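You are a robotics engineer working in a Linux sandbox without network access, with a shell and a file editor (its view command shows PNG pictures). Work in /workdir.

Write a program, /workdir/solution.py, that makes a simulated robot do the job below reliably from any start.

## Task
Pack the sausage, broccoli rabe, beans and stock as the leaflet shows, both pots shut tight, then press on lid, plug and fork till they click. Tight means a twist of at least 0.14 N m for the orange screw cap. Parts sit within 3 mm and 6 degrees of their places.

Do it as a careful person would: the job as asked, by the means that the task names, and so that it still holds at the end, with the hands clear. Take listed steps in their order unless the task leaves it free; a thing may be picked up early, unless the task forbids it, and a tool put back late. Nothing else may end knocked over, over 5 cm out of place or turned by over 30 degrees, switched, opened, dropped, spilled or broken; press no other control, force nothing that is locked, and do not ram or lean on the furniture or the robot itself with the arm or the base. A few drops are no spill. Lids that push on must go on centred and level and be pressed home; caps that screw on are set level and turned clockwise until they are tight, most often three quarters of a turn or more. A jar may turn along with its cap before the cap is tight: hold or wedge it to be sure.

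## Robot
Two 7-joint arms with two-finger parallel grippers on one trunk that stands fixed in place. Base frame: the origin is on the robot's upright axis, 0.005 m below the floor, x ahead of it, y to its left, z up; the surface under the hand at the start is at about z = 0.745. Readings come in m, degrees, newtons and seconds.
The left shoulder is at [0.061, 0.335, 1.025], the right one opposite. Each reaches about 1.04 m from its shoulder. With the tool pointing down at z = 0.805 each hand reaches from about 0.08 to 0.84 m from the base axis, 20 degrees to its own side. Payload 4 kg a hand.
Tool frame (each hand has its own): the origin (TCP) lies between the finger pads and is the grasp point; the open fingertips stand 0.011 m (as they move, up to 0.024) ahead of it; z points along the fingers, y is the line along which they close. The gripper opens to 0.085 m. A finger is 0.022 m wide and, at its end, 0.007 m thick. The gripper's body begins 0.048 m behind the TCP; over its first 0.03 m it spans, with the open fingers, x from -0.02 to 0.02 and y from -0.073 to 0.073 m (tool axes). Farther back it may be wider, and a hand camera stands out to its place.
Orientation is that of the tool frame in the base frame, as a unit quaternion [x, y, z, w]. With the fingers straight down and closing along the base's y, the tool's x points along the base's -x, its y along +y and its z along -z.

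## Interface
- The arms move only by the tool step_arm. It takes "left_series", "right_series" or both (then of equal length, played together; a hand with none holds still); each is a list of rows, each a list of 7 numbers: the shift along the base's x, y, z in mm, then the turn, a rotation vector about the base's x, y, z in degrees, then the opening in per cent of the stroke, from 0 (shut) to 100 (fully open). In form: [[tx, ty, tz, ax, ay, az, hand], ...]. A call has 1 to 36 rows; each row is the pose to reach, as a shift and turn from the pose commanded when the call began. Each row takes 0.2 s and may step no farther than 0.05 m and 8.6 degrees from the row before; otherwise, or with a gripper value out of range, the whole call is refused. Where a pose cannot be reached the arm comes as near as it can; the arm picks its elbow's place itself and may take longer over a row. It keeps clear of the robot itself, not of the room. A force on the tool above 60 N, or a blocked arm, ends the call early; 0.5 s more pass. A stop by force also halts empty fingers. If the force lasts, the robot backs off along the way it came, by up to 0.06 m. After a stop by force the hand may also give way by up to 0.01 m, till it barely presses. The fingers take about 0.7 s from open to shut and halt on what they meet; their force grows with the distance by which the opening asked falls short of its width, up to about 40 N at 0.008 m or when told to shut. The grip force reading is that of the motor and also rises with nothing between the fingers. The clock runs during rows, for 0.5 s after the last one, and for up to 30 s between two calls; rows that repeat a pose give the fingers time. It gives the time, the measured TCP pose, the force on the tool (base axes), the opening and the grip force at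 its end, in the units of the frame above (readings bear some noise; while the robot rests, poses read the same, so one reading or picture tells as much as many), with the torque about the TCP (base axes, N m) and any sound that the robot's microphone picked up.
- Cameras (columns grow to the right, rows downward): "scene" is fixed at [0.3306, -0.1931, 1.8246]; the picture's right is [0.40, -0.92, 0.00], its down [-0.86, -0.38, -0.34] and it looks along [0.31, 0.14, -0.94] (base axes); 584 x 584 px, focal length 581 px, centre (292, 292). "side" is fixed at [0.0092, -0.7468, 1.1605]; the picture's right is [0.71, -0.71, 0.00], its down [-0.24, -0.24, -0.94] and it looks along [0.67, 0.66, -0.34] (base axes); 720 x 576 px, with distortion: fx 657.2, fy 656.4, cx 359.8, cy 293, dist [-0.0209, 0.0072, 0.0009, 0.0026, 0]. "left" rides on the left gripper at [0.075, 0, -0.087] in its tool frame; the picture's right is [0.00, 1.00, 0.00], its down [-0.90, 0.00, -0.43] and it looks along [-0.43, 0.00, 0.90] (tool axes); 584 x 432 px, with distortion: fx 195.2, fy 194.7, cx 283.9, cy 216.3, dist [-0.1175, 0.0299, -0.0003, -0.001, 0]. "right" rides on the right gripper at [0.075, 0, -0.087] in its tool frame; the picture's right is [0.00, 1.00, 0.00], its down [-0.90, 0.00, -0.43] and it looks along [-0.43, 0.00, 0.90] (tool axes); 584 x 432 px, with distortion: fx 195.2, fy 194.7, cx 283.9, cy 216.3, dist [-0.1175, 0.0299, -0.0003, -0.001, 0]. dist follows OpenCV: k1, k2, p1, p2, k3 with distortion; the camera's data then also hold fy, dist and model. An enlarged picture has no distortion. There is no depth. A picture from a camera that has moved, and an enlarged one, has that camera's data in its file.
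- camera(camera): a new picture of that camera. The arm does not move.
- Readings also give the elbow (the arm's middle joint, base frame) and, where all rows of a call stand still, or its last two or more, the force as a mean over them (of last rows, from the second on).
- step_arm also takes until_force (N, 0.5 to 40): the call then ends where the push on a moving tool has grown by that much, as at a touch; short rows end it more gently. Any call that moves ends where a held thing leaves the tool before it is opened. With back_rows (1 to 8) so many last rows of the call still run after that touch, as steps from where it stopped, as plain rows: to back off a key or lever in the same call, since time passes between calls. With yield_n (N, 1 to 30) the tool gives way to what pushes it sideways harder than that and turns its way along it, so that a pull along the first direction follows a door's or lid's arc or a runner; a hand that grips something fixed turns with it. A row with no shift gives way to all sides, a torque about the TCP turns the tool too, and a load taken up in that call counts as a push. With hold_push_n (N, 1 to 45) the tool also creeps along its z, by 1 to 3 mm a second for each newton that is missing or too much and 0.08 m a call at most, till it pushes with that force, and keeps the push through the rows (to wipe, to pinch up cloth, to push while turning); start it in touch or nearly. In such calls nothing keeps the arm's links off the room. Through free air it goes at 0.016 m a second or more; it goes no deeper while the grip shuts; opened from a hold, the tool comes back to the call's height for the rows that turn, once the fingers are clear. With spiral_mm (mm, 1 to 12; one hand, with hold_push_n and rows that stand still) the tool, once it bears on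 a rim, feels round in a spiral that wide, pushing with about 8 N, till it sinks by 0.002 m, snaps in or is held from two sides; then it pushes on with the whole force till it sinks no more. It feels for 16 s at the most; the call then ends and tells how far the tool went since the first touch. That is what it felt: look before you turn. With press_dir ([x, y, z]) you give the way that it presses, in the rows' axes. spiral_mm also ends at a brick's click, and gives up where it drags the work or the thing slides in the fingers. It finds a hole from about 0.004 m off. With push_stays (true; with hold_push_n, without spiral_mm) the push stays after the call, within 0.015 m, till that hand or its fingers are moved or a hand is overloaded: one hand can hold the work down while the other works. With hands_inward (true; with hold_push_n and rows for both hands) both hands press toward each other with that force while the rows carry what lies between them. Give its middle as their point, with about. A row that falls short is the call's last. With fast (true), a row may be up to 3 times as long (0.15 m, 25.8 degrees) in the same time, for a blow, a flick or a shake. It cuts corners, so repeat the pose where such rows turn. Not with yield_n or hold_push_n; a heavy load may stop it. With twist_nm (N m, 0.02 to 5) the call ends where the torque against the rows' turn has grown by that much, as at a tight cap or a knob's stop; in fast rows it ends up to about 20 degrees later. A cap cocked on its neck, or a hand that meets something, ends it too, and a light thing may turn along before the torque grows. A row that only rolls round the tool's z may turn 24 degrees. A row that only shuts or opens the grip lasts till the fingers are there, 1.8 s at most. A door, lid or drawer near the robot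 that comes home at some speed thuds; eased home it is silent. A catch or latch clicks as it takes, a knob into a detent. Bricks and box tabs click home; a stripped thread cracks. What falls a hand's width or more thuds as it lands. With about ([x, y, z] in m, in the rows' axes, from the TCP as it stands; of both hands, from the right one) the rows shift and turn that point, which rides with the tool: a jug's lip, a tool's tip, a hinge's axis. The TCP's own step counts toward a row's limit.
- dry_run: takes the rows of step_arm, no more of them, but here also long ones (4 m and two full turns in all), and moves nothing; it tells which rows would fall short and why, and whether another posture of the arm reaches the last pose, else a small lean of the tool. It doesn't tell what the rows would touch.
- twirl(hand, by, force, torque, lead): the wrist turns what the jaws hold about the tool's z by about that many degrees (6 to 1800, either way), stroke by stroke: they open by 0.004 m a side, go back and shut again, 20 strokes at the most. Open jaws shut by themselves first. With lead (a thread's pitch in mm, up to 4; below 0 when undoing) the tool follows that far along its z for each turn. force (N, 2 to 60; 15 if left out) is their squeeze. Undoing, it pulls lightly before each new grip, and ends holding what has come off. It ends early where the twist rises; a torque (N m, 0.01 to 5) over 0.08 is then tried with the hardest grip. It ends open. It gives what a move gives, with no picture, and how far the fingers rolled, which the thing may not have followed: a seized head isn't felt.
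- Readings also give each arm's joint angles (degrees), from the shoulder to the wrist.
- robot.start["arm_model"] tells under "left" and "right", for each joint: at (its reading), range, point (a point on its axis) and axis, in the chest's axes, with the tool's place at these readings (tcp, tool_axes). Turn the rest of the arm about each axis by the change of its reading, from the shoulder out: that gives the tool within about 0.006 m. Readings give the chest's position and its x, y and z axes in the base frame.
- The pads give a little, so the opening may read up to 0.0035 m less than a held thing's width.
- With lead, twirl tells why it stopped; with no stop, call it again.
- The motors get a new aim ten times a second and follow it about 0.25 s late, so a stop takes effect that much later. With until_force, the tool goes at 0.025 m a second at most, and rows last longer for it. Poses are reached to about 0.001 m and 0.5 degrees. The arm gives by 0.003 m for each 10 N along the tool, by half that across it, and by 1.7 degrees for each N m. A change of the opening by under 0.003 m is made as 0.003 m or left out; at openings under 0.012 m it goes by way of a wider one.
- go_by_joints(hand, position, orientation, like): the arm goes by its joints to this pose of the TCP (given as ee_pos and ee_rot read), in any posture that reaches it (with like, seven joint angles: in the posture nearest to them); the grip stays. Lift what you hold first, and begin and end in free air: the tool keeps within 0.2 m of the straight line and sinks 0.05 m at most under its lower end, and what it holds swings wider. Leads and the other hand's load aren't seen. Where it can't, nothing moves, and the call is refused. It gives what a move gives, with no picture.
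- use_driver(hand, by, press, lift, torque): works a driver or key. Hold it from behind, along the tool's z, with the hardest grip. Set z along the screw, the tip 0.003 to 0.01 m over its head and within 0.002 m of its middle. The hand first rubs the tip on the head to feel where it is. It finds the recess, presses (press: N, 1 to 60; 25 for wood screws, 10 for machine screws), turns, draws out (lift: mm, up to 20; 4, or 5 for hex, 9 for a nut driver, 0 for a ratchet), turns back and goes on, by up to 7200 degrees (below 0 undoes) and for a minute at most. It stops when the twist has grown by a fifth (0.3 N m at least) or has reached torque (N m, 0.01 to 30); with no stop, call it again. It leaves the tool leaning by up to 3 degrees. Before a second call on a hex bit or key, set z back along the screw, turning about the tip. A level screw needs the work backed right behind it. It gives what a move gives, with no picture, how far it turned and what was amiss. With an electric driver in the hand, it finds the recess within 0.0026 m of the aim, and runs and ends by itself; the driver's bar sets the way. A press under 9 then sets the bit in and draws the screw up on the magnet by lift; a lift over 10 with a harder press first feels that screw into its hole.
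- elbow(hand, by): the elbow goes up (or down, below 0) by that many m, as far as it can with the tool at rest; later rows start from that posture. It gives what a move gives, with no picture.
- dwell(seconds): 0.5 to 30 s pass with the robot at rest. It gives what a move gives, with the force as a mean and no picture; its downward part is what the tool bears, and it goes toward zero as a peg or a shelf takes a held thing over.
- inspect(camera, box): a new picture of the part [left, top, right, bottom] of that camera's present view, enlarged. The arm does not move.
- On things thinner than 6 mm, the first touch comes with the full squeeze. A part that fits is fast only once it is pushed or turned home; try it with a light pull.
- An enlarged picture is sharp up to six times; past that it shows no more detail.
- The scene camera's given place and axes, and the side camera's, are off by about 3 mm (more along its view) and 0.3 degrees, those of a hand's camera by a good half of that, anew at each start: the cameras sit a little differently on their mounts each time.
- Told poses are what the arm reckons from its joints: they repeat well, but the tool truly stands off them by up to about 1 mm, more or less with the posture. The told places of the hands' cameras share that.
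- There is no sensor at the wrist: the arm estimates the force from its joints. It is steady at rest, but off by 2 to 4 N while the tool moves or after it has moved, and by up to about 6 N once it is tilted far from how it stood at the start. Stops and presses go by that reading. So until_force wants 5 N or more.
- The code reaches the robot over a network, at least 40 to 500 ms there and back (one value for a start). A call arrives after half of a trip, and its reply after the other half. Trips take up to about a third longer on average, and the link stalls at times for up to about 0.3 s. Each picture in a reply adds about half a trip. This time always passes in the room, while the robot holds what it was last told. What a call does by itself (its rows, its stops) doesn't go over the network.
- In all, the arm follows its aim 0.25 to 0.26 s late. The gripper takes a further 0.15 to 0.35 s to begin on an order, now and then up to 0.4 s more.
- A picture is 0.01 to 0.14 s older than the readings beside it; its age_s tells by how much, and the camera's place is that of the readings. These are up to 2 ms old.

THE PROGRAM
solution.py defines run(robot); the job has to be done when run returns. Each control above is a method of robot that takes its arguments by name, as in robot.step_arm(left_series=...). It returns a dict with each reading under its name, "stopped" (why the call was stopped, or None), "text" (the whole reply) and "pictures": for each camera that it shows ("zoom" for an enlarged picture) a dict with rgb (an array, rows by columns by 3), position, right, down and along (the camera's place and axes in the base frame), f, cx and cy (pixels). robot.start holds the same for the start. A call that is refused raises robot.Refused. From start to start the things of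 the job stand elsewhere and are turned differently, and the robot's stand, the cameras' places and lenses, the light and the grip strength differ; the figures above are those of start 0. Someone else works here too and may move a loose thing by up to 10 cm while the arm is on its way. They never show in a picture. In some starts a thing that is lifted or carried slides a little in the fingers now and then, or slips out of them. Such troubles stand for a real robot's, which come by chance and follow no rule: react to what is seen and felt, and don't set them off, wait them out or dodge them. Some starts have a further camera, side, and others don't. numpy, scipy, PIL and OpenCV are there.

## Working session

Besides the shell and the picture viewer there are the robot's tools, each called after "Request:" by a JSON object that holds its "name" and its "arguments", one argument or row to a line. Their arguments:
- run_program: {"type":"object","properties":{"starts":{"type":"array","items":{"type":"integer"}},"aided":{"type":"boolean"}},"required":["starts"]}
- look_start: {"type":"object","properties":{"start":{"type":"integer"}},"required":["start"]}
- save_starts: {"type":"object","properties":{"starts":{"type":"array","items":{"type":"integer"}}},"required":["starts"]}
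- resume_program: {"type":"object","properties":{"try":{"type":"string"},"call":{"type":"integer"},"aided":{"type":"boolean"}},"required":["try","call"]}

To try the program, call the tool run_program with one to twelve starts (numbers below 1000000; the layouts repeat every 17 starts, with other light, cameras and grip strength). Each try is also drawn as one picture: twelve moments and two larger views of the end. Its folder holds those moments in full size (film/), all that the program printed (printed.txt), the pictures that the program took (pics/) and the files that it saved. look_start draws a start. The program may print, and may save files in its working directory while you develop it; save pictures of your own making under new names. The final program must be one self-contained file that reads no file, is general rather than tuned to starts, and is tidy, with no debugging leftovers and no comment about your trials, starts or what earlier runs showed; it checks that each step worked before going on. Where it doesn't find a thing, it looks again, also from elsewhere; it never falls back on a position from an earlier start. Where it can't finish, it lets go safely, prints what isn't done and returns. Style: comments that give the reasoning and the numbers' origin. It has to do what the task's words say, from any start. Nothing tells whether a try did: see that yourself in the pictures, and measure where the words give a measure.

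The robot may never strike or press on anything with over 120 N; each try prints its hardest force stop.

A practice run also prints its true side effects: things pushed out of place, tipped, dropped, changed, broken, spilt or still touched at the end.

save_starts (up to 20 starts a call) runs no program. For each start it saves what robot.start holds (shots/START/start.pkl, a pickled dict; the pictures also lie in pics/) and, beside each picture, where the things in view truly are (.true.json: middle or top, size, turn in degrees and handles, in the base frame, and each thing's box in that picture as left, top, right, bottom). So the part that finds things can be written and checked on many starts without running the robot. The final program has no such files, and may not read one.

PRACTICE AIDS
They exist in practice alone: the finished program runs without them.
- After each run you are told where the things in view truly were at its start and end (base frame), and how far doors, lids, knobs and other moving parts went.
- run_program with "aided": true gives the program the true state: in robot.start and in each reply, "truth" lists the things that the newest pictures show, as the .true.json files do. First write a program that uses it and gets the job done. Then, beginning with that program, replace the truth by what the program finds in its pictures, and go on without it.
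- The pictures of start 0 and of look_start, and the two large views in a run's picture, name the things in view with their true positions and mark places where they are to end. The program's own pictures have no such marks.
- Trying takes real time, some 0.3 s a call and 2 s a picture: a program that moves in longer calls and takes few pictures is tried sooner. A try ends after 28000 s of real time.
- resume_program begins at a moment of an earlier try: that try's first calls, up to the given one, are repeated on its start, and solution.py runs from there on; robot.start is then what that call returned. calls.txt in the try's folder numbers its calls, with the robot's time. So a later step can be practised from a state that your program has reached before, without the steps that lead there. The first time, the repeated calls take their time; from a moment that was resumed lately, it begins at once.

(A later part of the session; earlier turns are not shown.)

```bash
cd /workdir; cat src/70_job.py | head -400
```

```text
# ------------------------------------------------------------------------------------- the job

class Job:
    def __init__(self, robot):
        self.robot = robot
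        self.arms = [Arm(robot, side) for side in ("left", "right")]
        self.eyes = {arm: Camera(robot, arm.side, arm) for arm in self.arms}
        self.scene = Camera(robot, "scene")
        self.bench = Bench()
        self.calibrated = []
        self.load = None            # (arm, thing) while a thing is held
        self.in_hand = None         # that thing's pose in the tool's axes
        self.flaws = {}             # for each place, what is amiss with the part in it

    # ---- moving about

    def travel(self, arm, goal):
        """Brings the hand to the goal, over all things and round the leaflet."""
        points = hand_points(round(arm.opening))[::3]
        if self.load and self.load[0] is arm:
            points = np.vstack([points, apply(self.in_hand, self.load[1].kind.shell)])
        below = max(pose[2, 3] - apply(pose, points)[:, 2].min() for pose in (arm.aim, goal))
        leaflets = self.bench.all(LEAFLET)
        for inward in (0, 60, 120, 200):
            poses = arm.route(goal, self.bench.top + 12 + below, inward)
            rooms = [self.bench.clearance(apply(pose, points), leaflets) for pose in poses]
            if min(rooms) >= min(15, rooms[0] - 2, rooms[-1] - 2):
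                break
        if not arm.follow(poses) and arm.reading["stopped"]:
            raise Setback(f"the {arm.side} arm was stopped: {arm.reading['stopped']}")
        arm.raise_elbow()
        if norm(between(arm.aim, goal)) > 1 and not arm.line(goal):
            raise Setback(f"the {arm.side} arm falls short")

    def park(self, arms):
        for arm in arms:
            if norm(between(arm.aim, arm.home)) > 20:
                self.travel(arm, arm.home)
                arm.unwind()

    def go(self, arm, goal):
        self.park([other for other in self.arms if other is not arm])
        way = between(arm.aim, goal)
        if norm(way[:2]) > 15 or norm(way[3:]) > 12:
            self.travel(arm, goal)
        elif norm(way) > 0.2:
            arm.line(goal)

    def stand_over(self, arm, point, height, back=0.0, aside=0.0):
        """Has the hand's camera, which is pitched by 25 degrees, look down on a point."""
        azimuth, radius = arm.polar(shift(*point))[:2]
        poses = [arm.from_polar(azimuth + np.degrees(aside / radius), radius - back,
                                point[2] + height, 0, pitch, 0) for pitch in (-25, -10, 10, -40, -50)]
        self.go(arm, next((pose for pose in poses if arm.reaches(pose)),
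                          arm.within_reach(poses[-1 if radius > 500 else 2])))

    def look_down(self, arm, point, height):
        self.stand_over(arm, point, height)
        return self.eyes[arm].look(rings((1.5 * height, point[2]), at=point))

    # ---- seeing

    def look_at(self, arm, kind, pose, margin=8):
        view = self.eyes[arm].look(apply(pose, kind.points), margin)
        view.screens = self.bench.screens(kind)
        return view

    def calibrate(self, arm):
        """Finds how a hand camera truly sits, which is some mm off the told place: its shift
        from the finger pads, seen against the box's pale floor, its tilt from the level rim."""
        if arm in self.calibrated:
            return
        camera, box = self.eyes[arm], self.bench.box
        arm.jaws(60)
        wide = self.look_down(arm, box.pose[:3, 3], 125)
        camera.balance(wide)
        tool = camera.stood
        pads = Kind("pads", [Edge(DARK, [
            apply(shift(z=tip_ahead(arm.gap) - 15.2) @ turn(x=90),
                  slab(PAD_HALF, 15, 3.5, side * arm.gap / 2, side * (arm.gap / 2 + PAD_THICK)))
            for side in (-1, 1)])], [])
        close = camera.look(apply(tool, pads.points), 8)
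        close.covered[:] = 0
        pose = box.pose
        for _ in range(3):
            seen, pad_support = fit([close], pads, tool, (5, 5, 5, 0.01, 0.01, 0.2))
            wide.place(tool @ inv(seen) @ wide.pose)
            pose, support = hunt(wide, BOX, levelled(pose), (15, 15, 15, 0.3, 0.3, 5))
            wide.place(moved(tool, np.r_[0, 0, 0, -lean(pose[:3, 2])]) @ inv(tool) @ wide.pose)
            close.place(wide.pose)
        if support < CLEAR or pad_support < SURE:
            raise self.bench.lose(box, "does not show clearly")
        camera.error = inv(tool) @ wide.pose @ inv(camera.mount)
        box.pose = facing(wide, BOX, levelled(pose), FLAT, 4)[0]
        self.calibrated.append(arm)
        self.bench.level += (box.pose[2, 3] - self.bench.level) / len(self.calibrated)

    def overlook(self):
        """The scene picture with the arms out of the way."""
        self.park(self.arms)
        view = self.scene.look()
        self.scene.balance(view)
        view.keep_to_table(self.bench.level)
        return view

    def enlarge(self, kind, pose):
        return self.scene.look(apply(pose, kind.points), 25)

    def survey(self):
        """Finds all that is not packed yet in the scene picture. What is found is masked out,
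        so the plainest things come first. The box's walls hide what lies in it."""
        bench = self.bench
        view = bench.overview = self.overlook()
        bench.backdrop = bench.backdrop or view
        self.find_box(view, self.enlarge)
        bench.things = [thing for thing in bench.things
                        if thing.kind in (BOX, RACK, LEAFLET) or bench.in_box(thing)
                        or thing.examined and not thing.odd
                        or likeness(view, thing.kind, thing.pose) > 0.3]
        bench.mask(view)
        for kind in (LEAFLET, LID, DIVIDER, BOARD, POT_LID, CAP, PLUG, BUNDLE, SAUSAGE, STOCK,
                     BEANS, FORK, RING):
            count = (bench.wanted(kind) if kind in HOLDS else 1) - len(bench.all(kind))
            for thing in self.spot(view, kind, count) if count > 0 else []:
                bench.add(thing, view.eye)
                view.cover(thing.kind, thing.pose)

    def spot(self, view, kind, count):
        """So many things of a kind, as the scene picture shows them."""
        def closer(kind, pose):
            return bench.mask(self.enlarge(kind, pose))

        bench = self.bench
        middle = np.array([600, 0, bench.level])
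        if kind is LEAFLET:
            box = bench.box.pose
            behind = box[:3, 1] * np.sign(box[0, 1])
            return seek(view, [kind], box[:3, 3] + 170 * behind, 200,
                        angles=list(heading(behind) + np.arange(-48, 49, 6)))
        if kind is DIVIDER and count == 2:
            for rack in seek(view, [FULL_RACK], middle, 750, least=0.45, closer=closer):
                rack.kind, rack.home = RACK, rack.pose
                bench.things = [thing for thing in bench.things if thing.kind is not RACK] + [rack]
                return [Thing(kind, rack.pose @ slot) for slot in IN_RACK]
        spare = sum(ghost.kind in postures(kind) for ghost in bench.ghosts) // 2
        found = seek(view, postures(kind) + [BLEACHED_STOCK] * (kind is STOCK), middle, 750,
                     count + spare + (kind in bench.handled), closer=closer)
        for thing in found:
            if thing.kind is BLEACHED_STOCK:
                thing.kind = STOCK
        return [thing for thing in found if not bench.haunted(thing)][:count]

    def find_box(self, view, closer=None):
        """Seeks the box anew, as far as someone may have moved it; once it is shut, its lid.
        It keeps its sense of which end is which, as the contents hide the marks."""
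        box = self.bench.box
        kind, on_box = self.bench.box_sign()
        for seen in seek(view, [kind], (box.pose @ on_box)[:3, 3], 140, least=0.45, closer=closer):
            pose = seen.pose @ inv(on_box) @ turn(z=180 * (seen.pose[:3, 0] @ box.pose[:3, 0] < 0))
            if norm(between(box.pose, pose) * [1, 1, 0, 0, 0, 2]) > 10:
                self.bench.move_box(pose)
            return True
        return False

    def peek(self, kind, x, y, radius=250):
        """Whether a hand camera finds another thing of this kind round a spot."""
        arm, bench = nearest(self.arms, shift(x, y)), self.bench
        view = self.look_down(arm, (x, y, bench.level), 210)
        if arm not in self.calibrated:
            self.eyes[arm].balance(view)
        view.keep_to_table(bench.level)
        for rise in (0, 50):        # it may have come to lie across the box
            for thing in seek(bench.mask(view), postures(kind), (x, y, bench.level + rise), radius,
                              least=0.4):
                if not bench.haunted(thing):
                    thing.odd = True
                    bench.things.append(thing)
                    return True
        return False

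    def sweep(self, kind):
        """Looks all over the table with the hand cameras, a second time from other stands."""
        if not any(self.peek(kind, x + off, y + off) for off in (0, -70)
                   for y in (0, -300, 300, -600, 600) for x in (400, 700)):
            raise Defeat(f"the {kind.name} is nowhere to be seen")

    def search(self, kind):
        """Looks for a missing part: first in the box, where it would be in the others' way,
        and all over the table once no other of its kind is left."""
        if not self.peek(kind, *self.bench.box.pose[:2, 3], 190) and not self.bench.all(kind):
            self.survey()
            if not self.bench.all(kind):
                self.sweep(kind)

    def measure_box(self, arm):
        """Measures the box from where the hand is, so that the arm's own error drops out."""
        box = self.bench.box
        kind, on_box = self.bench.box_sign()
        view = self.look_at(arm, kind, box.pose @ on_box)
        if self.load:
            view.cover(self.load[1].kind, self.eyes[arm].stood @ self.in_hand)
        for lid in self.bench.all(LID):     # the rim shows through it, at half the contrast
            if self.bench.in_box(lid) or self.load == (arm, lid):
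                kind, view.contrast = BOX, 0.45
        pose, support = hunt(view, kind, box.pose @ on_box, FLAT)
        if support > SURE and kind is LID and self.load and self.load[1].kind is PLUG:
            vent = fit([self.look_at(arm, VENT_RING, pose)], VENT_RING, pose, (4, 4, *[0.01] * 4), 4)
            pose = vent[0] if vent[1] > CLEAR else pose
        if support > SURE:
            self.bench.move_box(levelled(pose) @ inv(on_box))
        return support > SURE

    def examine(self, thing):
        """Finds how a thing lies that has fallen or showed poorly. In one picture a raised and
        tipped thing looks much like a flat one, so it is looked at from two sides."""
        arm, bench, views = nearest(self.arms, thing.pose), self.bench, []
        arm.jaws(STROKE)
        for aside in (-50, 50):
            self.stand_over(arm, thing.pose[:3, 3], 110 + np.ptp(thing.kind.points) / 5, 45, aside)
            views.append(self.look_at(arm, thing.kind, thing.pose, 50))
        if bench.in_box(thing) and thing.kind is not LID:
            self.measure_box(arm)
        for rack in bench.all(RACK):        # it may have been pushed
            if apart(rack.pose, thing.pose) < 120:
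                view = bench.mask(self.look_at(arm, RACK, rack.pose, 50))
                seen = seek(view, [RACK], rack.pose[:3, 3], 60, least=0.45)
                rack.pose = seen[0].pose if seen else rack.pose
        bench.recognise(views, thing)

    def measure(self, arm, thing):
        """Measures a loose thing from above it. Gives the picture and the doubt that is left.
        Its size tells its height to some 3 mm; known ground tells it better."""
        kind = thing.kind
        if thing.examined:
            doubt = np.r_[4, 4, 1.2, np.maximum(kind.tips, 0.05), 4]
        elif kind is DIVIDER:       # its rack or its slots hold it so
            doubt = FLAT
        else:
            doubt = np.r_[12, 12, 15, np.maximum(np.multiply(kind.tips, 8), 0.05), 20]
        view = self.look_at(arm, kind, thing.pose, 14)
        if not thing.examined:
            pose, support = surest(facing(view, kind, thing.pose, doubt, span) for span in (8, 16))
        elif kind.marks:            # its outline alone leaves open which way round it is
            pose, support = facing(view, kind, thing.pose, doubt, 4)
        else:
            pose, support = fit([view], kind, thing.pose, doubt, 4)
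        thing.odd = not credible([view], kind, pose, support, 0.25 if thing.examined else 0.7)
        if thing.odd and likeness(view, kind, pose) < 0.1:
            raise self.bench.lose(thing, "is not where it was seen")
        thing.pose = pose
        if not thing.examined:
            thing.odd |= kind is BUNDLE and norm(lean(bundle_axis([view], apply(pose, [0, 0, 14])))) > 11
            if self.bench.settle([view], thing, support):
                doubt = FLAT
        return view, doubt

    def measure_load(self):
        """Measures how the held thing sits in the fingers; it may have slid, most likely
        straight down. The jaws leave it free only along their pads and about the line between
        them. As they vouch that it is there, a faint outline will do."""
        arm, thing = self.load
        view = self.look_at(arm, thing.kind, arm.pose @ self.in_hand)
        tool = self.eyes[arm].stood
        pivot = 0.05 if thing.kind is BUNDLE else 1.2
        pose, support = fit([view], thing.kind, tool @ self.in_hand, (1, 0.4, 3, 0.3, pivot, 0.7), 8)
        if support < CLEAR:
            wider = fit([view], thing.kind, tool @ self.in_hand, (4, 1, 8, 1, 6 * pivot, 3), 16)
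            if wider[1] > support + 0.25:
                pose, support = wider
        if support < 0.3 or not arm.holds():
            raise Setback(f"the {thing.kind.name} does not sit in the fingers")
        self.in_hand = inv(tool) @ pose

    def check(self, arm, thing, place):
        """Measures a part that was left in its place, and the box, which may have been nudged.
        The box lid hides the box, but as it was felt to go on, the box is right under it."""
        if thing.kind is not LID:
            self.measure_box(arm)
        goal = self.bench.box.pose @ place.pose
        view = self.look_at(arm, thing.kind, goal, 10)
        doubt = (6, 6, 3, 3, 3, 6) if place.push or place.kind is CAP else (6, 6, 0.7, 0.1, 0.1, 6)
        if place.kind is DIVIDER:       # the walls hide its ends, and leave them no play
            doubt = (0.3, *doubt[1:])
        for doubt, span in ((doubt, 8), ((12, 12, 8, 0.1, 10, 15), 16)):
            thing.pose, support = fit([view], thing.kind, goal, doubt, span)
            if support > SURE:
                if thing.kind is LID and self.bench.misfit(thing, place) < 2:
                    nudge = between(goal, thing.pose) * [1, 1, 0, 0, 0, 1]
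                    self.bench.box.pose = moved(self.bench.box.pose, nudge)
                return
        if not thing.clicked:
            raise self.bench.lose(thing, "does not show in its place")

    # ---- handling

    def pick(self, thing, plan, replan):
        """Takes the thing. Gives the plan as made anew after a close look, or None if that look
        calls for another move altogether."""
        arm, kind, bench = plan.arm, thing.kind, self.bench
        arm.jaws(plan.grip.hold.width + 24)
        self.go(arm, arm.within_reach(shift(z=HOVER) @ plan.take @ plan.grip.pose))
        first, doubt = self.measure(arm, thing)
        thing.pose[2, 3] = max(thing.pose[2, 3], bench.level)
        plan = not thing.odd and replan()
        if not plan or plan.arm is not arm:
            return None
        tool, stance, hold = plan.take @ plan.grip.pose, inv(thing.pose) @ plan.take, plan.grip.hold
        arm.jaws(max((min(hold.free + more, STROKE) for more in (20, 12, 6, 2)),
                     key=lambda gap: min(bench.room(tool, gap, bench.others(thing)), 2)))
        self.go(arm, shift(z=HOVER) @ tool)
        thing.odd = True        # should anything go wrong from here on
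        if not arm.lower(shift(z=4) @ tool, 0):
            raise Setback(f"something is in the way of the fingers at the {kind.name}")
        # A last look: someone may just have moved it, and two pictures tell its height.
        second = self.look_at(arm, kind, thing.pose)
        if (fit([second], kind, thing.pose, doubt, 4)[1] < SURE - 0.15
                and likeness(second, kind, thing.pose) < 0.75 * likeness(first, kind, thing.pose)):
            raise bench.lose(thing, "has been moved")
        thing.pose = fit([first, second], kind, thing.pose, doubt, 4)[0]
        thing.pose[2, 3] = max(thing.pose[2, 3], bench.level)
        if hold.feel:       # the fingertips come down as the jaws shut
            arm.jaws(hold.free + 2)
        arm.lower(shift(z=-hold.feel) @ thing.pose @ stance @ plan.grip.pose, 3 + hold.feel)
        if not arm.grip(hold):
            raise Setback(f"the jaws missed the {kind.name}")
        thing.pose, thing.examined, thing.jammed = thing.pose @ stance, False, False
        self.load, self.in_hand = (arm, thing), inv(arm.aim) @ thing.pose
        bench.handled.add(kind.part)
        if not bench.wanted(LID) and not bench.in_box(thing):      # out from under the lid's rim
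            lid = [other for other in bench.others(thing) if other.kind is LID]
            shell = apply(shift(z=RIM - 4) @ thing.pose, kind.shell)
            aside = max([(0, 0, 2), *rings((10, 2), count=8)],
                        key=lambda aside: min(bench.clearance(shell + aside, lid), 6))
            if any(aside[:2]):
                arm.line(shift(*aside) @ arm.aim)
        return plan

    def let_go(self):
        (arm, thing), self.load = self.load, None
        thing.pose, thing.odd = arm.pose @ self.in_hand, False
        arm.jaws(arm.hold.free)
        arm.rise(HOVER)

    def hover(self, leave):
        """Carries the load to above where it is to be left, clear of the box and all in it."""
        arm = self.load[0]
        lift = max(self.bench.top + 12 - leave[2, 3], 45 if self.load[1].kind is LID else 25)
        self.go(arm, arm.within_reach(shift(z=lift) @ leave @ inv(self.in_hand)))

    def set_down(self, leave):
        arm = self.load[0]
        self.hover(leave)
        arm.lower(shift(z=-1) @ leave @ inv(self.in_hand), 10)
        self.let_go()

    def hand_over(self, plan):
        """Passes the load to the other hand, which looks at it first."""
        (giver, thing), taker, grip = self.load, plan.then.arm, plan.then.grip
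        part = thing.kind.upright
        self.go(giver, plan.leave @ inv(self.in_hand))
        taker.jaws(grip.hold.free + 8)
        self.travel(taker, plan.then.take @ grip.pose @ shift(z=-HOVER))
        view = self.eyes[taker].look(apply(plan.then.take, part.points), 8)
        pose, support = fit([view], part, plan.then.take, (3, 3, 3, 5, 5, 5), 8)
        taker.line((pose if support > 0.3 else plan.then.take) @ grip.pose, step=5, until_force=8.0)
        held = giver.holds() and taker.grip(grip.hold)
        free = giver if held else taker
        free.jaws(max(free.opening, free.gap + 8))
        free.line(free.aim @ shift(z=-HOVER))
        if held:
            thing.kind, thing.pose = part, levelled(thing.pose)
            self.load, self.in_hand = (taker, thing), inv(grip.pose)
        self.park([free])
        if not held:
            raise Setback(f"the other hand missed the {part.name}")

    def line_up(self, stance, place):
        """Measures box and load from above the place; gives the pose in which to leave it."""
        (arm, thing), bench = self.load, self.bench
        for _ in range(3):
            self.hover(bench.box.pose @ place.pose @ stance)
            self.measure_load()
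            before = arm.aim
            if not self.measure_box(arm):
                arm.rise(110)
                if not (self.find_box(self.eyes[arm].look()) or self.find_box(self.scene.look())):
                    break
            goal = bench.box.pose @ place.pose
            way = bench.stance(arm, thing.kind, Grip(arm.hold, inv(self.in_hand)), goal,
                               bench.others(thing), True, 0)
            stance = inv(goal) @ way[1] if way else stance
            change = between(before, goal @ stance @ inv(self.in_hand))
            if before is arm.aim and norm(change[:2]) < 25 and norm(change[3:]) < 12:
                return goal @ stance
        raise Setback("the box is not where it was seen")

    def seat(self, stance, place):
        """Lowers the load into its place. Where it lands on an edge instead, it is lifted and
        tried again close by: the seats leave only about 1 mm of play. Heights are good to about
        1 mm, so one that is too great still counts if another try ended higher yet."""
```

```bash
cd /workdir; cat src/70_job.py | tail -n +401
```

```text
        arm, thing = self.load
        clicks, soft, highest = arm.clicks, thing.kind in FOOD, 0
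        # A divider that is two thirds down its slots drops the rest, however it has slid.
        proud = 15 if thing.kind is DIVIDER else place.proud
        tries = np.vstack([np.zeros((2, 3)), rings((0.7, 0), count=4),
                           rings((1.3, 0), (2.2, 0), count=6)])
        leave = self.line_up(stance, place)
        for aside in tries[:3 if soft else None]:
            tool = shift(*-aside) @ leave @ inv(self.in_hand)
            arm.line(arm.within_reach(shift(z=arm.aim[2, 3] - tool[2, 3]) @ tool), rest=0)
            arm.lower(shift(z=0.5 if soft else -3) @ tool, 5 if soft else 14)
            # Pushed or slid off the rim, the box lid may jolt the food out of place.
            if thing.kind is LID and arm.pose[2, 3] - tool[2, 3] > proud:
                leave = self.line_up(stance, place)
                continue
            if place.push and arm.clicks == clicks:
                arm.push(place.push)
            if not arm.holds():
                break
            height = arm.pose[2, 3] - tool[2, 3]
            highest = max(highest, height)
            if arm.clicks > clicks or height < np.clip(highest - 1.5, proud, proud + 0.7):
                arm.line(shift(z=max(arm.pose[2, 3] - arm.aim[2, 3], 0)) @ arm.aim, rest=0)
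                return
            arm.rise(4)
            if not aside.any():
                self.measure_load()
        raise Setback(f"the {thing.kind.name} does not go into its place")

    def fingertips_on(self, thing, gap=0, sweep=0, sink=3):
        """An arm and its poses, through a clockwise turn of up to the sweep, that have its
        fingertips on top of a thing. It leans as little as its reach allows."""
        along = HOLDS[FORK][0].shifts[0] if thing.kind is FORK else 0
        top = shift(*apply(thing.pose, [along, 0, thing.kind.height]))
        others, ways = self.bench.others(thing), []
        for arm, pitch in itertools.product(self.arms, (0, -10, -20, -30, -40)):
            poses = np.array([top @ turn(z=arm.polar(top)[0] + twist) @ turn(y=pitch) @ DOWN
                              @ shift(PAD_HALF if pitch else 0, 0, -tip_ahead(gap))
                              for twist in range(140, -141, -7)])
            free = [ok and self.bench.room(shift(z=-sink) @ pose, gap, others) > 0.5
                    for ok, pose in zip(arm.reaches(poses, 20), poses)]
            for first in np.flatnonzero(free):
                run = poses[first:first + [*free[first:first + sweep // 7 + 1], 0].index(0)]
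                swing = arm.twist(run[len(run) // 2]) - (0 if sweep else arm.twist(arm.aim))
                if len(run) > sweep // 25:
                    ways.append((abs(pitch) - len(run) + abs(swing) / 60
                                 + 5 * (apart(arm.aim, top) > 100), arm, run))
        if not ways:
            raise Setback(f"the fingertips can't get on top of the {thing.kind.name}")
        return min(ways, key=lambda way: way[0])[1:]

    def touch(self, arm, pose):
        """Brings the fingertips down on a top; gives how much higher it is than the pose."""
        if arm.lower(shift(z=-12) @ pose, 17):
            raise Setback("the fingertips found nothing to press on")
        return arm.pose[2, 3] - pose[2, 3]

    def press_home(self, arm, pose, thing):
        """Presses on top of a part with the shut fingers, harder each time, till it clicks.
        Push fits take up to 45 N, more than a part can be pushed by its sides."""
        arm.jaws(0)
        self.go(arm, shift(z=12) @ pose)
        clicks = arm.clicks
        for force in (32, 44, 54, 58):
            self.touch(arm, pose)
            arm.press(force)
            arm.rise(3)
            if arm.clicks > clicks:
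                break
        proud = self.touch(arm, pose)
        arm.rise(HOVER)
        arm.jaws(60)
        if arm.clicks == clicks and thing.kind is FORK and not thing.corrections:
            thing.kind = INVERTED[FORK]     # it looks the same so, but its clips don't take it
        if arm.clicks == clicks and (proud > 1.2 or thing.kind.upright):
            thing.odd = thing.jammed = True
            raise Setback(f"the {thing.kind.name} has not clicked")

    def tighten(self, arm, poses):
        """Screws the cap down with the fingertips on its top: beside it there is no room to go
        round. Their push also holds the pot on the box's floor, by 0.006 N m for each newton,
        so 42 N let the cap be tightened to well over 0.14 N m before the pot turns along.
        The thread is 450 degrees long; a light push does for most of it. True if the cap has
        sunk, as it does by over 3 mm when it runs on its thread, and the twist was felt."""
        def stroke(force, poses, **guard):
            heights.append(heights[-1] + self.touch(arm, shift(z=heights[-1]) @ poses[0]))
            # Over 33 mm from its aim, the arm takes itself for blocked.
            push = between(arm.aim, arm.loaded(force))[:3]
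            pushed = shift(*push * min(1, 33 / norm(push))) @ shift(z=heights[-1]) @ poses
            lifted = shift(z=heights[-1] + 6) @ poses
            arm.line(pushed[0], step=8)
            stop = "" if arm.follow(pushed[1:], **guard) else arm.reading["text"]
            arm.line(shift(z=lifted[0, 2, 3] - arm.pose[2, 3]) @ arm.pose, step=10, rest=0)
            back = lifted[np.abs(arm.twist(lifted) - arm.twist(arm.aim)).argmin()::-1]
            arm.line(back[0], rest=0)
            arm.follow(back)
            return stop

        heights = [3.0]
        arm.jaws(ON_CAP)
        self.go(arm, shift(z=11) @ poses[0])
        for _ in np.arange(CAP_START, 445, 7 * (len(poses) - 1)):
            stroke(12, poses)
        felt = any("torque grew" in stroke(42, poses, twist_nm=TIGHT) for _ in range(3))
        # The twist is read roughly, so a whole further stroke goes on till the pot turns along.
        felt &= not all(stroke(42, poses[:8]) for _ in range(3))
        arm.rise(HOVER)
        arm.jaws(60)
        return felt and (heights[1] - heights[-1] > 2 or heights[-1] < 1)

    def fill(self, thing, plan, place):
        """Puts one part in its place and looks how it sits."""
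        bench, arms, goal = self.bench, [plan.arm], self.bench.box.pose @ place.pose
        plan = self.pick(thing, plan, lambda: bench.plan_hand_over(self.arms, thing, goal)
                         if thing.kind.upright else bench.plan(arms, thing, goal, True, 0))
        if not plan:
            return
        if plan.then:
            self.hand_over(plan)
            plan = plan.then
        arm, clicks = plan.arm, plan.arm.clicks
        self.seat(inv(goal) @ plan.leave, place)
        if thing.kind is CAP:       # start the thread while the jaws keep the cap level
            arm.follow([shift(z=-2) @ arm.aim @ self.in_hand @ turn(z=-angle) @ inv(self.in_hand)
                        for angle in np.linspace(0, CAP_START, 8)])
        self.let_go()
        thing.clicked = place.push > 0 and arm.clicks > clicks
        self.check(arm, thing, place)

    def put_aside(self, thing, plan):
        """Brings a part to a free spot, and stands it up if the plan says so."""
        arms, goal, kind = [plan.arm], plan.goal, thing.kind
        if plan := self.pick(thing, plan, lambda: self.bench.plan(arms, thing, goal, False, 0)):
            self.set_down(plan.leave)
            thing.pose, thing.odd = goal, bool(kind.upright)
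            if tilt(goal) > 45:
                thing.kind, thing.pose = kind.upright, goal @ kind.rest

    def drag(self, thing, way=None):
        """Draws a part along with the fingertips on its top; with no way given, into the open.
        They hold better than its ground does, so 2.5 N will do; more would take the box along."""
        arm, (tool,) = self.fingertips_on(thing, sink=-2)
        way = self.bench.way_out(self.arms, thing, arm, tool) if way is None else way
        thing.odd = True
        if way is None:
            raise Setback(f"no grip gets the {thing.kind.name} to its place")
        self.go(arm, arm.within_reach(shift(z=HOVER) @ tool))
        arm.jaws(0)
        soft = thing.kind.part in FOOD
        arm.lower(shift(z=-np.clip(thing.corrections - 1, 0, 3) if soft else -10) @ tool, 14)
        arm.line(arm.loaded(2.5))
        start = arm.pose
        arm.line(shift(*way) @ arm.aim, step=5, until_force=15.0)
        thing.pose = shift(*between(start, arm.pose)[:2]) @ thing.pose
        arm.rise(HOVER)

    def fasten(self, thing, place):
        """Screws or presses home a part that sits in its place, and ticks the place off."""
        if thing.kind is CAP or place.push and not thing.clicked:
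            thing.pose = levelled(thing.pose)
            thing.pose[2, 3] = (self.bench.box.pose @ place.pose)[2, 3]     # touch tells the rest
            arm, poses = self.fingertips_on(thing, *(ON_CAP, 150) * (thing.kind is CAP))
            if apart(arm.aim, poses[0]) > 100:      # a hand that was away looks first
                self.go(arm, arm.within_reach(shift(z=HOVER) @ poses[len(poses) // 2]))
                return self.check(arm, thing, place)
            if thing.kind is CAP:
                if not self.tighten(arm, poses):
                    self.flaws[place] = "may not be tight"
            else:
                self.press_home(arm, poses[0], thing)
        self.bench.things.remove(thing)
        self.bench.packed.append(place)

    def slide_box(self, goal):
        """Slides the box along the table by a wall, or by the handle once it is shut."""
        bench = self.bench
        on_box = bench.box_sign()[1]
        plan = bench.plan_slide(self.arms, goal)
        if not plan:
            raise Setback("the box can't be slid")
        arm, hold, grip = plan.arm, plan.grip.hold, on_box @ plan.grip.pose
        arm.jaws(hold.free + 8)
        self.go(arm, shift(z=HOVER) @ bench.box.pose @ grip)
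        if not self.measure_box(arm):
            raise Setback("the box is not where it was seen")
        tool = bench.box.pose @ grip
        self.go(arm, shift(z=HOVER) @ tool)
        if not arm.lower(tool, 0):
            raise Setback("something is in the way of the fingers at the box")
        arm.jaws(hold.squeeze)
        way = between(bench.box.pose, goal)
        arm.follow([moved(bench.box.pose, way * share) @ grip
                    for share in np.linspace(0, 1, 20)], until_force=15.0)
        bench.move_box(levelled(arm.pose @ inv(grip)))
        arm.jaws(hold.free)
        arm.rise(HOVER)
        if not self.measure_box(arm):
            raise Setback("the box is not where it was slid to")

    # ---- the whole

    def recover(self):
        """After a setback: a load goes back to where it was taken, and the hands go up."""
        if self.load:
            arm, thing = self.load
            arm.rise(max(self.bench.top + 12 - (arm.aim @ self.in_hand)[2, 3], 0))
            try:
                self.measure_load()
            except Setback:
                if not arm.holds():     # it has fallen, most likely not far
                    self.load = None
                    self.bench.things.remove(thing)
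                    arm.jaws(STROKE)
                    self.peek(thing.kind, *arm.aim[:2, 3], 130)
            if self.load:
                self.set_down(self.bench.refuge(arm, thing, Grip(arm.hold, inv(self.in_hand))))
        for arm in self.arms:
            if (short := self.bench.top + 40 - arm.aim[2, 3]) > 0:
                arm.jaws(max(arm.opening, arm.gap + 4) if arm.opening < arm.gap - 1 else arm.opening)
                arm.rise(short)

    def persist(self, action, tries):
        """Repeats an action till it reports that it is done, with a fresh look after a setback."""
        failed = False
        while True:
            try:
                if failed:
                    self.recover()
                    if self.bench.overview:
                        self.bench.upset = True
                        self.survey()
                failed = False
                if action():
                    return
            except (Setback, self.robot.Refused, *NO_FIT) as trouble:
                print("Setback:", trouble)
                failed, tries = True, tries - 1
            tries -= 0.2        # a round that gets nowhere must not go on for ever either
            if tries <= 0:
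                raise Defeat("too many setbacks")

    def prepare(self):
        """Finds the box, calibrates all cameras on it, and finds the rest."""
        bench = self.bench
        bench.things = self.spot(self.overlook(), BOX, 1)
        if not bench.things:
            self.sweep(BOX)
        for arm in sorted(self.arms, key=lambda arm: arm.polar(bench.box.pose)[1]):
            self.calibrate(arm)
        self.park(self.arms)
        seen, support = hunt(self.enlarge(BOX, bench.box.pose), BOX, bench.box.pose, FLAT)
        if support > SURE:
            self.scene.error = shift(*between(seen, bench.box.pose)[:3]) @ self.scene.error
        self.survey()
        return True

    def advance(self, step):
        """One move toward filling the places of a step; true once all are filled. Taking a part
        out of the box again is delicate, so after some tries it stays, and is reported."""
        bench = self.bench
        places = [place for place in step if place not in bench.packed]
        if not places:
            return True
        for kind in dict.fromkeys(place.kind for place in places):
            if len(bench.all(kind)) < bench.wanted(kind):
                self.search(kind)
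            for thing in bench.all(kind):
                if thing.odd:
                    self.examine(thing)
        for place in places:
            for thing in filter(bench.in_box, bench.all(place.kind)):
                misfit = 0 if thing.clicked else bench.misfit(thing, place)
                if misfit < NEAR_ENOUGH + 0.1 * min(thing.corrections, 3) ** 2 and not thing.jammed:
                    self.flaws[place] = "sits a little off its place" if misfit > 1 else None
                    self.fasten(thing, place)
                    return False
                if thing.kind is BUNDLE and misfit < 3 and tilt(thing.pose) < 3:
                    thing.corrections += 1      # there is no room to take it again
                    self.drag(thing, between(thing.pose, bench.box.pose @ place.pose)[:2])
                    return False
        thing, plan, place = bench.choose(self.arms, places)
        thing.corrections += bench.in_box(thing) or not plan
        if ((not plan or step is STEPS[1]) and bench.box.corrections < 3
                and (goal := bench.handier(self.arms)) is not None):
            bench.box.home = bench.box.pose if bench.box.home is None else bench.box.home
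            bench.box.corrections += 1
            self.slide_box(goal)
        elif not plan and not thing.examined:
            self.examine(thing)
        elif not plan and thing.corrections > 6:
            raise Defeat(f"the {thing.kind.name} is stuck")
        elif not plan:
            self.drag(thing)
        elif place:
            self.fill(thing, plan, place)
        elif any(apart(arm.aim, arm.home) > 20 for arm in self.arms):
            self.survey()           # a free spot is chosen from a fresh picture only
        else:
            self.put_aside(thing, plan)
        return False

    def put_box_back(self):
        box = self.bench.box
        if box.home is not None:
            off = between(box.home, box.pose)
            excess = max(norm(off[:2]) / STRAY, abs(off[5]) / 26)
            if excess > 1:
                self.slide_box(moved(box.home, off * 0.8 / excess))
                return False
        self.park(self.arms)
        return True

    def run(self):
        try:
            self.persist(self.prepare, 3)
            for step in STEPS:
                self.persist(lambda: self.advance(step), 5 + 3 * len(step))
            self.persist(self.put_box_back, 3)
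        except Defeat as reason:
            with contextlib.suppress(Setback, self.robot.Refused, *NO_FIT):
                self.recover()
                self.park(self.arms)
            left = [place.kind.name for place in PLACES if place not in self.bench.packed]
            print(f"Not done ({reason}):", ", ".join(left) or "sliding the box back")
        for place in filter(self.flaws.get, PLACES):
            print(f"Not done: a {place.kind.name} {self.flaws[place]}")


def run(robot):
    Job(robot).run()
```

```bash
cd /workdir; cat src/60_bench.py | head -270
```

```text
# ------------------------------------------------------------------------- the bench, and plans

@dataclass
class Grip:
    hold: Hold
    pose: np.ndarray        # the tool's, in the part's axes
    cost: float = 0


@dataclass
class Plan:
    """A grip, and the poses in which the part is taken and left. These are turned so that the
    grip suits them, which makes no odds to a part that is round or alike at both ends."""
    cost: float
    arm: Arm
    grip: Grip
    take: np.ndarray
    leave: np.ndarray
    goal: np.ndarray        # where the part is to end, whichever way round
    then: "Plan" = None     # how the other hand goes on, if it takes the part over


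@lru_cache(maxsize=None)
def grips(kind, placing):
    """The ways to hold a kind of part, the best first. The hand leans only about the line along
    which the jaws close, so that the pads stay flat on the part; it then pivots on the pads' lower
    corner. With the camera underneath it can't lean as far."""
    found = []
    for hold, pitch in itertools.product(HOLDS[kind], (0, -10, 10, -20, 20, -30, 30, -45, 45, -60)):
        corner = np.sign(pitch) * PAD_HALF
        hand = (shift(corner * (1 - abs(pitch) / 65), 0, hold.tip) @ turn(y=pitch) @ DOWN
                @ shift(-corner, 0, -tip_ahead(hold.width)))
        if abs(pitch) <= hold.pitch or not placing:
            found += [Grip(hold, shift(along, hold.aside) @ turn(z=hold.angle + end) @ hand,
                           hold.cost + abs(pitch) / 5 + 2 * ((rank + 1) // 2))
                      for rank, along in enumerate(hold.shifts)
                      for end in range(0, kind.period or 1, 180)]
    return sorted(found, key=lambda grip: grip.cost)


@lru_cache(maxsize=None)
def symmetries(kind, leaving):
    """Costs and turns that leave a part as it was. A sausage may also be rolled a little, and a
    bundle stood on the edge of its foot, from where it falls flat."""
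    rolls = [(0, np.eye(4))]
    if kind is SAUSAGE:
        rolls += [(abs(roll) / 4, shift(z=12.5) @ turn(x=roll) @ shift(z=-12.5))
                  for roll in (-7, 7, -14, 14)]
    if kind is BUNDLE and leaving:
        rolls += [(5, shift(z=2.7) @ turn(x=roll)) for roll in (-8, 8)]
    costs, turns = zip(*[(cost, turn(z=angle) @ roll) for cost, roll in rolls
                         for angle in range(0, 360, kind.period or 15)])
    return np.array(costs), np.array(turns)


def nearest(arms, pose):
    return min(arms, key=lambda arm: arm.polar(pose)[1])


class Bench:
    """What is known of the table and the things on it."""

    def __init__(self):
        self.level = 740.0      # the table top, until a hand camera has measured it
        self.things = []        # all that is not packed, the box too
        self.packed = []        # places that are filled
        self.ghosts = []        # what the scene camera showed and a close look did not
        self.upset = False      # whether anything may have fallen or been moved by now
        self.handled = set()    # the kinds of part that have been in the fingers
        self.overview = None    # the last scene picture with the arms out of the way
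        self.backdrop = None    # the first one, less all that was found in it

    def all(self, kind):
        return [thing for thing in self.things if kind in (thing.kind, thing.kind.upright)]

    @property
    def box(self):
        return self.all(BOX)[0]

    @property
    def top(self):
        """What a carried part has to pass over."""
        return self.level + max([RIM] + [place.pose[2, 3] + place.kind.height
                                         for place in self.packed])

    def wanted(self, kind):
        return sum(place.kind is kind and place not in self.packed for place in PLACES)

    def box_sign(self):
        """What shows where the box stands, and its pose on the box."""
        if not self.wanted(LID):
            return LID, shift(z=LID_TOP - 12.7)
        return BOX if self.wanted(DIVIDER) else DIVIDED_BOX, np.eye(4)

    def in_box(self, thing):
        x, y, _ = apply(inv(self.box.pose), thing.pose[:3, 3])
        return thing.kind is not BOX and abs(x) < 126 and abs(y) < 88

    def move_box(self, pose):
        """Takes in the box's new pose; what lies in it or on it has gone along."""
        change = pose @ inv(self.box.pose)
        for thing in [self.box, *filter(self.in_box, self.things)]:
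            thing.pose = change @ thing.pose

    def add(self, thing, eye):
        """Takes in a thing seen from afar. If it stands on something, it is nearer along the line
        of sight than it seemed."""
        if thing.kind in HOLDS and thing.kind not in (LID, DIVIDER):
            ground, sight = self.ground_round(thing), eye - thing.pose[:3, 3]
            rise = max(np.median(ground), ground.mean()) - self.level
            thing.pose = shift(*sight * rise / sight[2]) @ thing.pose
        thing.odd = self.upset or bool(thing.kind.upright)
        self.things.append(thing)

    def lose(self, thing, how):
        """Forgets where a thing is, and gives the setback to raise."""
        self.things.remove(thing)
        if not thing.examined:
            self.ghosts.append(thing)
        return Setback(f"the {thing.kind.name} {how}")

    def haunted(self, thing):
        """Whether a sighting is of something else: a close look has twice failed to find such a
        thing there, or it is taken for a part that was carried off but has lain there all along."""
        return sum(ghost.kind is thing.kind and apart(ghost.pose, thing.pose) < 15
                   for ghost in self.ghosts) > 1 or (
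            thing.kind.part in self.handled and likeness(self.backdrop, thing.kind, thing.pose) > 0.25)

    def misfit(self, thing, place):
        """How far a part is from a place, as a share of the task's 3 mm and 6 degrees. A sausage
        may roll 2.3 mm to a rail whatever is done, so that counts for less."""
        off = between(place.pose, inv(self.box.pose) @ thing.pose @ min(
            symmetries(thing.kind, False)[1][:360 // (thing.kind.period or 15)],
            key=lambda spin: -(thing.pose @ spin)[:3, 0] @ (self.box.pose @ place.pose)[:3, 0]))
        off *= [1, 0.7, 1, 0, 1, 1] if thing.kind is SAUSAGE else [1] * 5 + [thing.kind.period > 0]
        return max(norm(off[:2]) / 3, norm(off[3:]) / 6, (off[2] - place.proud) / 3,
                   90 / 6 * bool(thing.kind.upright))

    def others(self, but):
        contents = [Thing(place.kind, self.box.pose @ place.pose) for place in self.packed]
        return [thing for thing in self.things + contents if thing is not but]

    def mask(self, view, but=None):
        """Leaves all that is known out of a picture, but for what is under the box lid: something
        may lie over that."""
        for thing in self.others(but):
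            if thing in self.things or self.wanted(LID):
                view.cover(thing.kind, thing.pose)
        return view

    def clearance(self, points, others):
        """The least distance from the points to the other things, up to 30 mm."""
        least = 30.0
        for thing in others:
            local = apply(inv(thing.pose), points)
            low, high = thing.kind.bounds
            near = local[((local > low - least) & (local < high + least)).all(1)]
            if len(near):
                least = min(least, distance(near, thing.kind.solids).min())
                if least < -1:
                    break
        return least

    def ground(self, points, but):
        """The level of what lies under each point."""
        levels = np.full(len(points), self.level)
        for other in self.others(but):
            if other.kind in (BOARD, LID, BOX, RACK):
                base = other.kind.solids[0]
                over = distance(apply(inv(other.pose), points) * [1, 1, 0] + [0, 0, 1], [base]) < 0
                levels[over] = np.maximum(levels[over], other.pose[2, 3] + base[2] + base[5])
        return levels

    def ground_round(self, thing):
        return self.ground(apply(thing.pose, thing.kind.shell * 1.1), thing)

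    def bears(self, thing, kind, pose):
        """Whether a thing could rest so: flat on its ground, or else on or against something."""
        shell, slack = apply(pose, kind.shell), 5 + 4 * kind.rough
        height = min(shell[:, 2] - self.ground(apply(pose, kind.shell * 0.7), thing))
        return tilt(pose) < 60 and height > -slack and (
            height < slack and tilt(pose) < 12 or self.clearance(shell, self.others(thing)) < slack)

    def screens(self, kind):
        """What may hide a thing's outline from a hand camera."""
        if kind is DIVIDED_BOX:     # the food
            return [(self.box.pose, [block((-122, 122), (-85, 85), (0, 40))])]
        if kind in (BOX, LID, VENT_RING):
            return []
        return [(self.box.pose, WALLS)] + [
            (thing.pose, thing.kind.solids) for thing in self.others(None)
            if thing.kind is RACK or thing.kind is DIVIDER and thing not in self.things]

    def settle(self, views, thing, support):
        """Puts a thing exactly flat on known ground if it was measured as about so, or has
        nothing to lean on, and the pictures bear that out."""
        kind, pose = thing.kind, thing.pose
        foot, sight = apply(pose, kind.shell[kind.shell[:, 2] == 0]), views[0].eye - pose[:3, 3]
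        grounds = np.unique(self.ground_round(thing))
        props = [other for other in self.others(thing) if other.kind is not BOARD]
        alone = len(grounds) == 1 and self.clearance(foot, props) > 5 and tilt(pose) < 12
        if kind is DIVIDER or np.ptp(foot[:, 2]) > 8 / len(views) and not alone:
            return False
        for ground in grounds:
            if abs(max(pose[2, 3], grounds[0]) - ground) < 4 + 3 * kind.rough:
                flat = shift(*sight * (ground - pose[2, 3]) / sight[2]) @ levelled(pose)
                flat, borne = fit(views, kind, flat, FLAT, 4)
                if borne > support - 0.1 - kind.rough / 2:
                    thing.pose = flat
                    return True
        return False

    def recognise(self, views, thing):
        """Finds how a thing lies, in pictures from two sides. Where they leave it open, the
        plainer way counts; that a part has fallen over untouched takes better proof."""
        was, part, found = thing.kind, thing.kind.part, []
        for view, other in itertools.product(views, self.others(thing)):
            if other.kind.edges[0].colour in LOOKALIKES.get(part, [part.edges[0].colour]):
                view.cover(other.kind, other.pose)
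        fits, caution = (toppled, 0.1) if part.period or part is BUNDLE else (tumbled, 0.01)
        for kind, pose, support in fits(views, thing, self.level):
            least = 0.62 if kind.upright and part not in self.handled else 0.38
            if credible(views, kind, pose, support, least) and self.bears(thing, kind, pose):
                odds = (support + np.mean([likeness(view, kind, pose) for view in views])
                        - caution * (tilt(pose) / 20 + bool(kind.upright)))
                found.append((odds, support, kind, pose))
        if not found:
            raise self.lose(thing, "is not where it was seen")
        _, support, kind, pose = max(found, key=lambda result: result[0])
        thing.kind, thing.pose, thing.odd, thing.examined = kind, pose, False, True
        if part is BUNDLE:
            thing.kind, thing.pose = bundle_posture(views, thing)
        if any(thing.kind.tips) or tilt(thing.pose) < 0.5:
            self.settle(views, thing, support)
        if (thing.kind is FORK and was is INVERTED[FORK]
                or thing.kind is BUNDLE and upside_down(views, thing.pose)):
            thing.kind = INVERTED[thing.kind]

    def room(self, tool, gap, others):
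        """The hand's clearance. The table may come close, as its height is well known."""
        points = apply(tool, hand_points(round(gap)))
        return -99 if points[:, 2].min() < self.level + 0.7 else self.clearance(points, others)

    def stance(self, arm, kind, grip, pose, others, leaving, spare):
        """(cost, stance) of the best way to have the part at a pose in this grip, or None.
        To take a part the jaws want more room, as its spot is less sure than its place."""
        hold, best = grip.hold, None
        gap = min(hold.free + (0 if leaving else 2), STROKE)
        sweeps = (0, -CAP_START / 2, -CAP_START) if leaving and kind is CAP else (0,)
        others = [other for other in others
                  if apart(other.pose, pose) < 170 + norm(other.kind.bounds[1][:2])]
        if not kind.period and tilt(pose) > 3:      # of a tipped one, start with its y level
            pose = pose @ turn(z=heading(pose[2, :2]))
        if kind is FALLEN[DIVIDER] and abs(pose[2, 1]) < 0.6:
            # Up to that slope, level jaws get it by its edges, at the height of the lower one.
            pose = shift(z=-23 * abs(pose[2, 1])) @ pose @ turn(x=-heading(pose[2, [2, 1]]))
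            pose[2, 3] += max(self.level - apply(pose, kind.shell)[:, 2].min(), 0)
        costs, turns = symmetries(kind, leaving)
        if kind.upright and tilt(pose @ kind.rest) < 1:     # it is being stood up
            costs, turns = symmetries(kind.upright, False)
            turns = kind.rest @ turns @ inv(kind.rest)
        tools = np.array([pose @ turns @ turn(z=sweep) @ grip.pose for sweep in sweeps])
        costs = (costs + np.abs(arm.twist(tools[0])) / 60
                 + np.maximum(norm(arm.wrist(tools[0]), axis=1) - 600, 0) / 60)
        if apart(arm.aim, pose) < 60:       # a hand that is there already should not swing round
            cos = (np.einsum("nij,ij->n", tools[0][:, :3, :3], arm.aim[:3, :3]) - 1) / 2
            costs = costs + np.minimum(np.degrees(np.arccos(np.clip(cos, -1, 1))) / 10, 4)
        for index in sorted(np.flatnonzero(arm.reaches(tools, HOVER, spare).all(0)),
                            key=costs.item):
            for drop in hold.drops if leaving else (0,):
```

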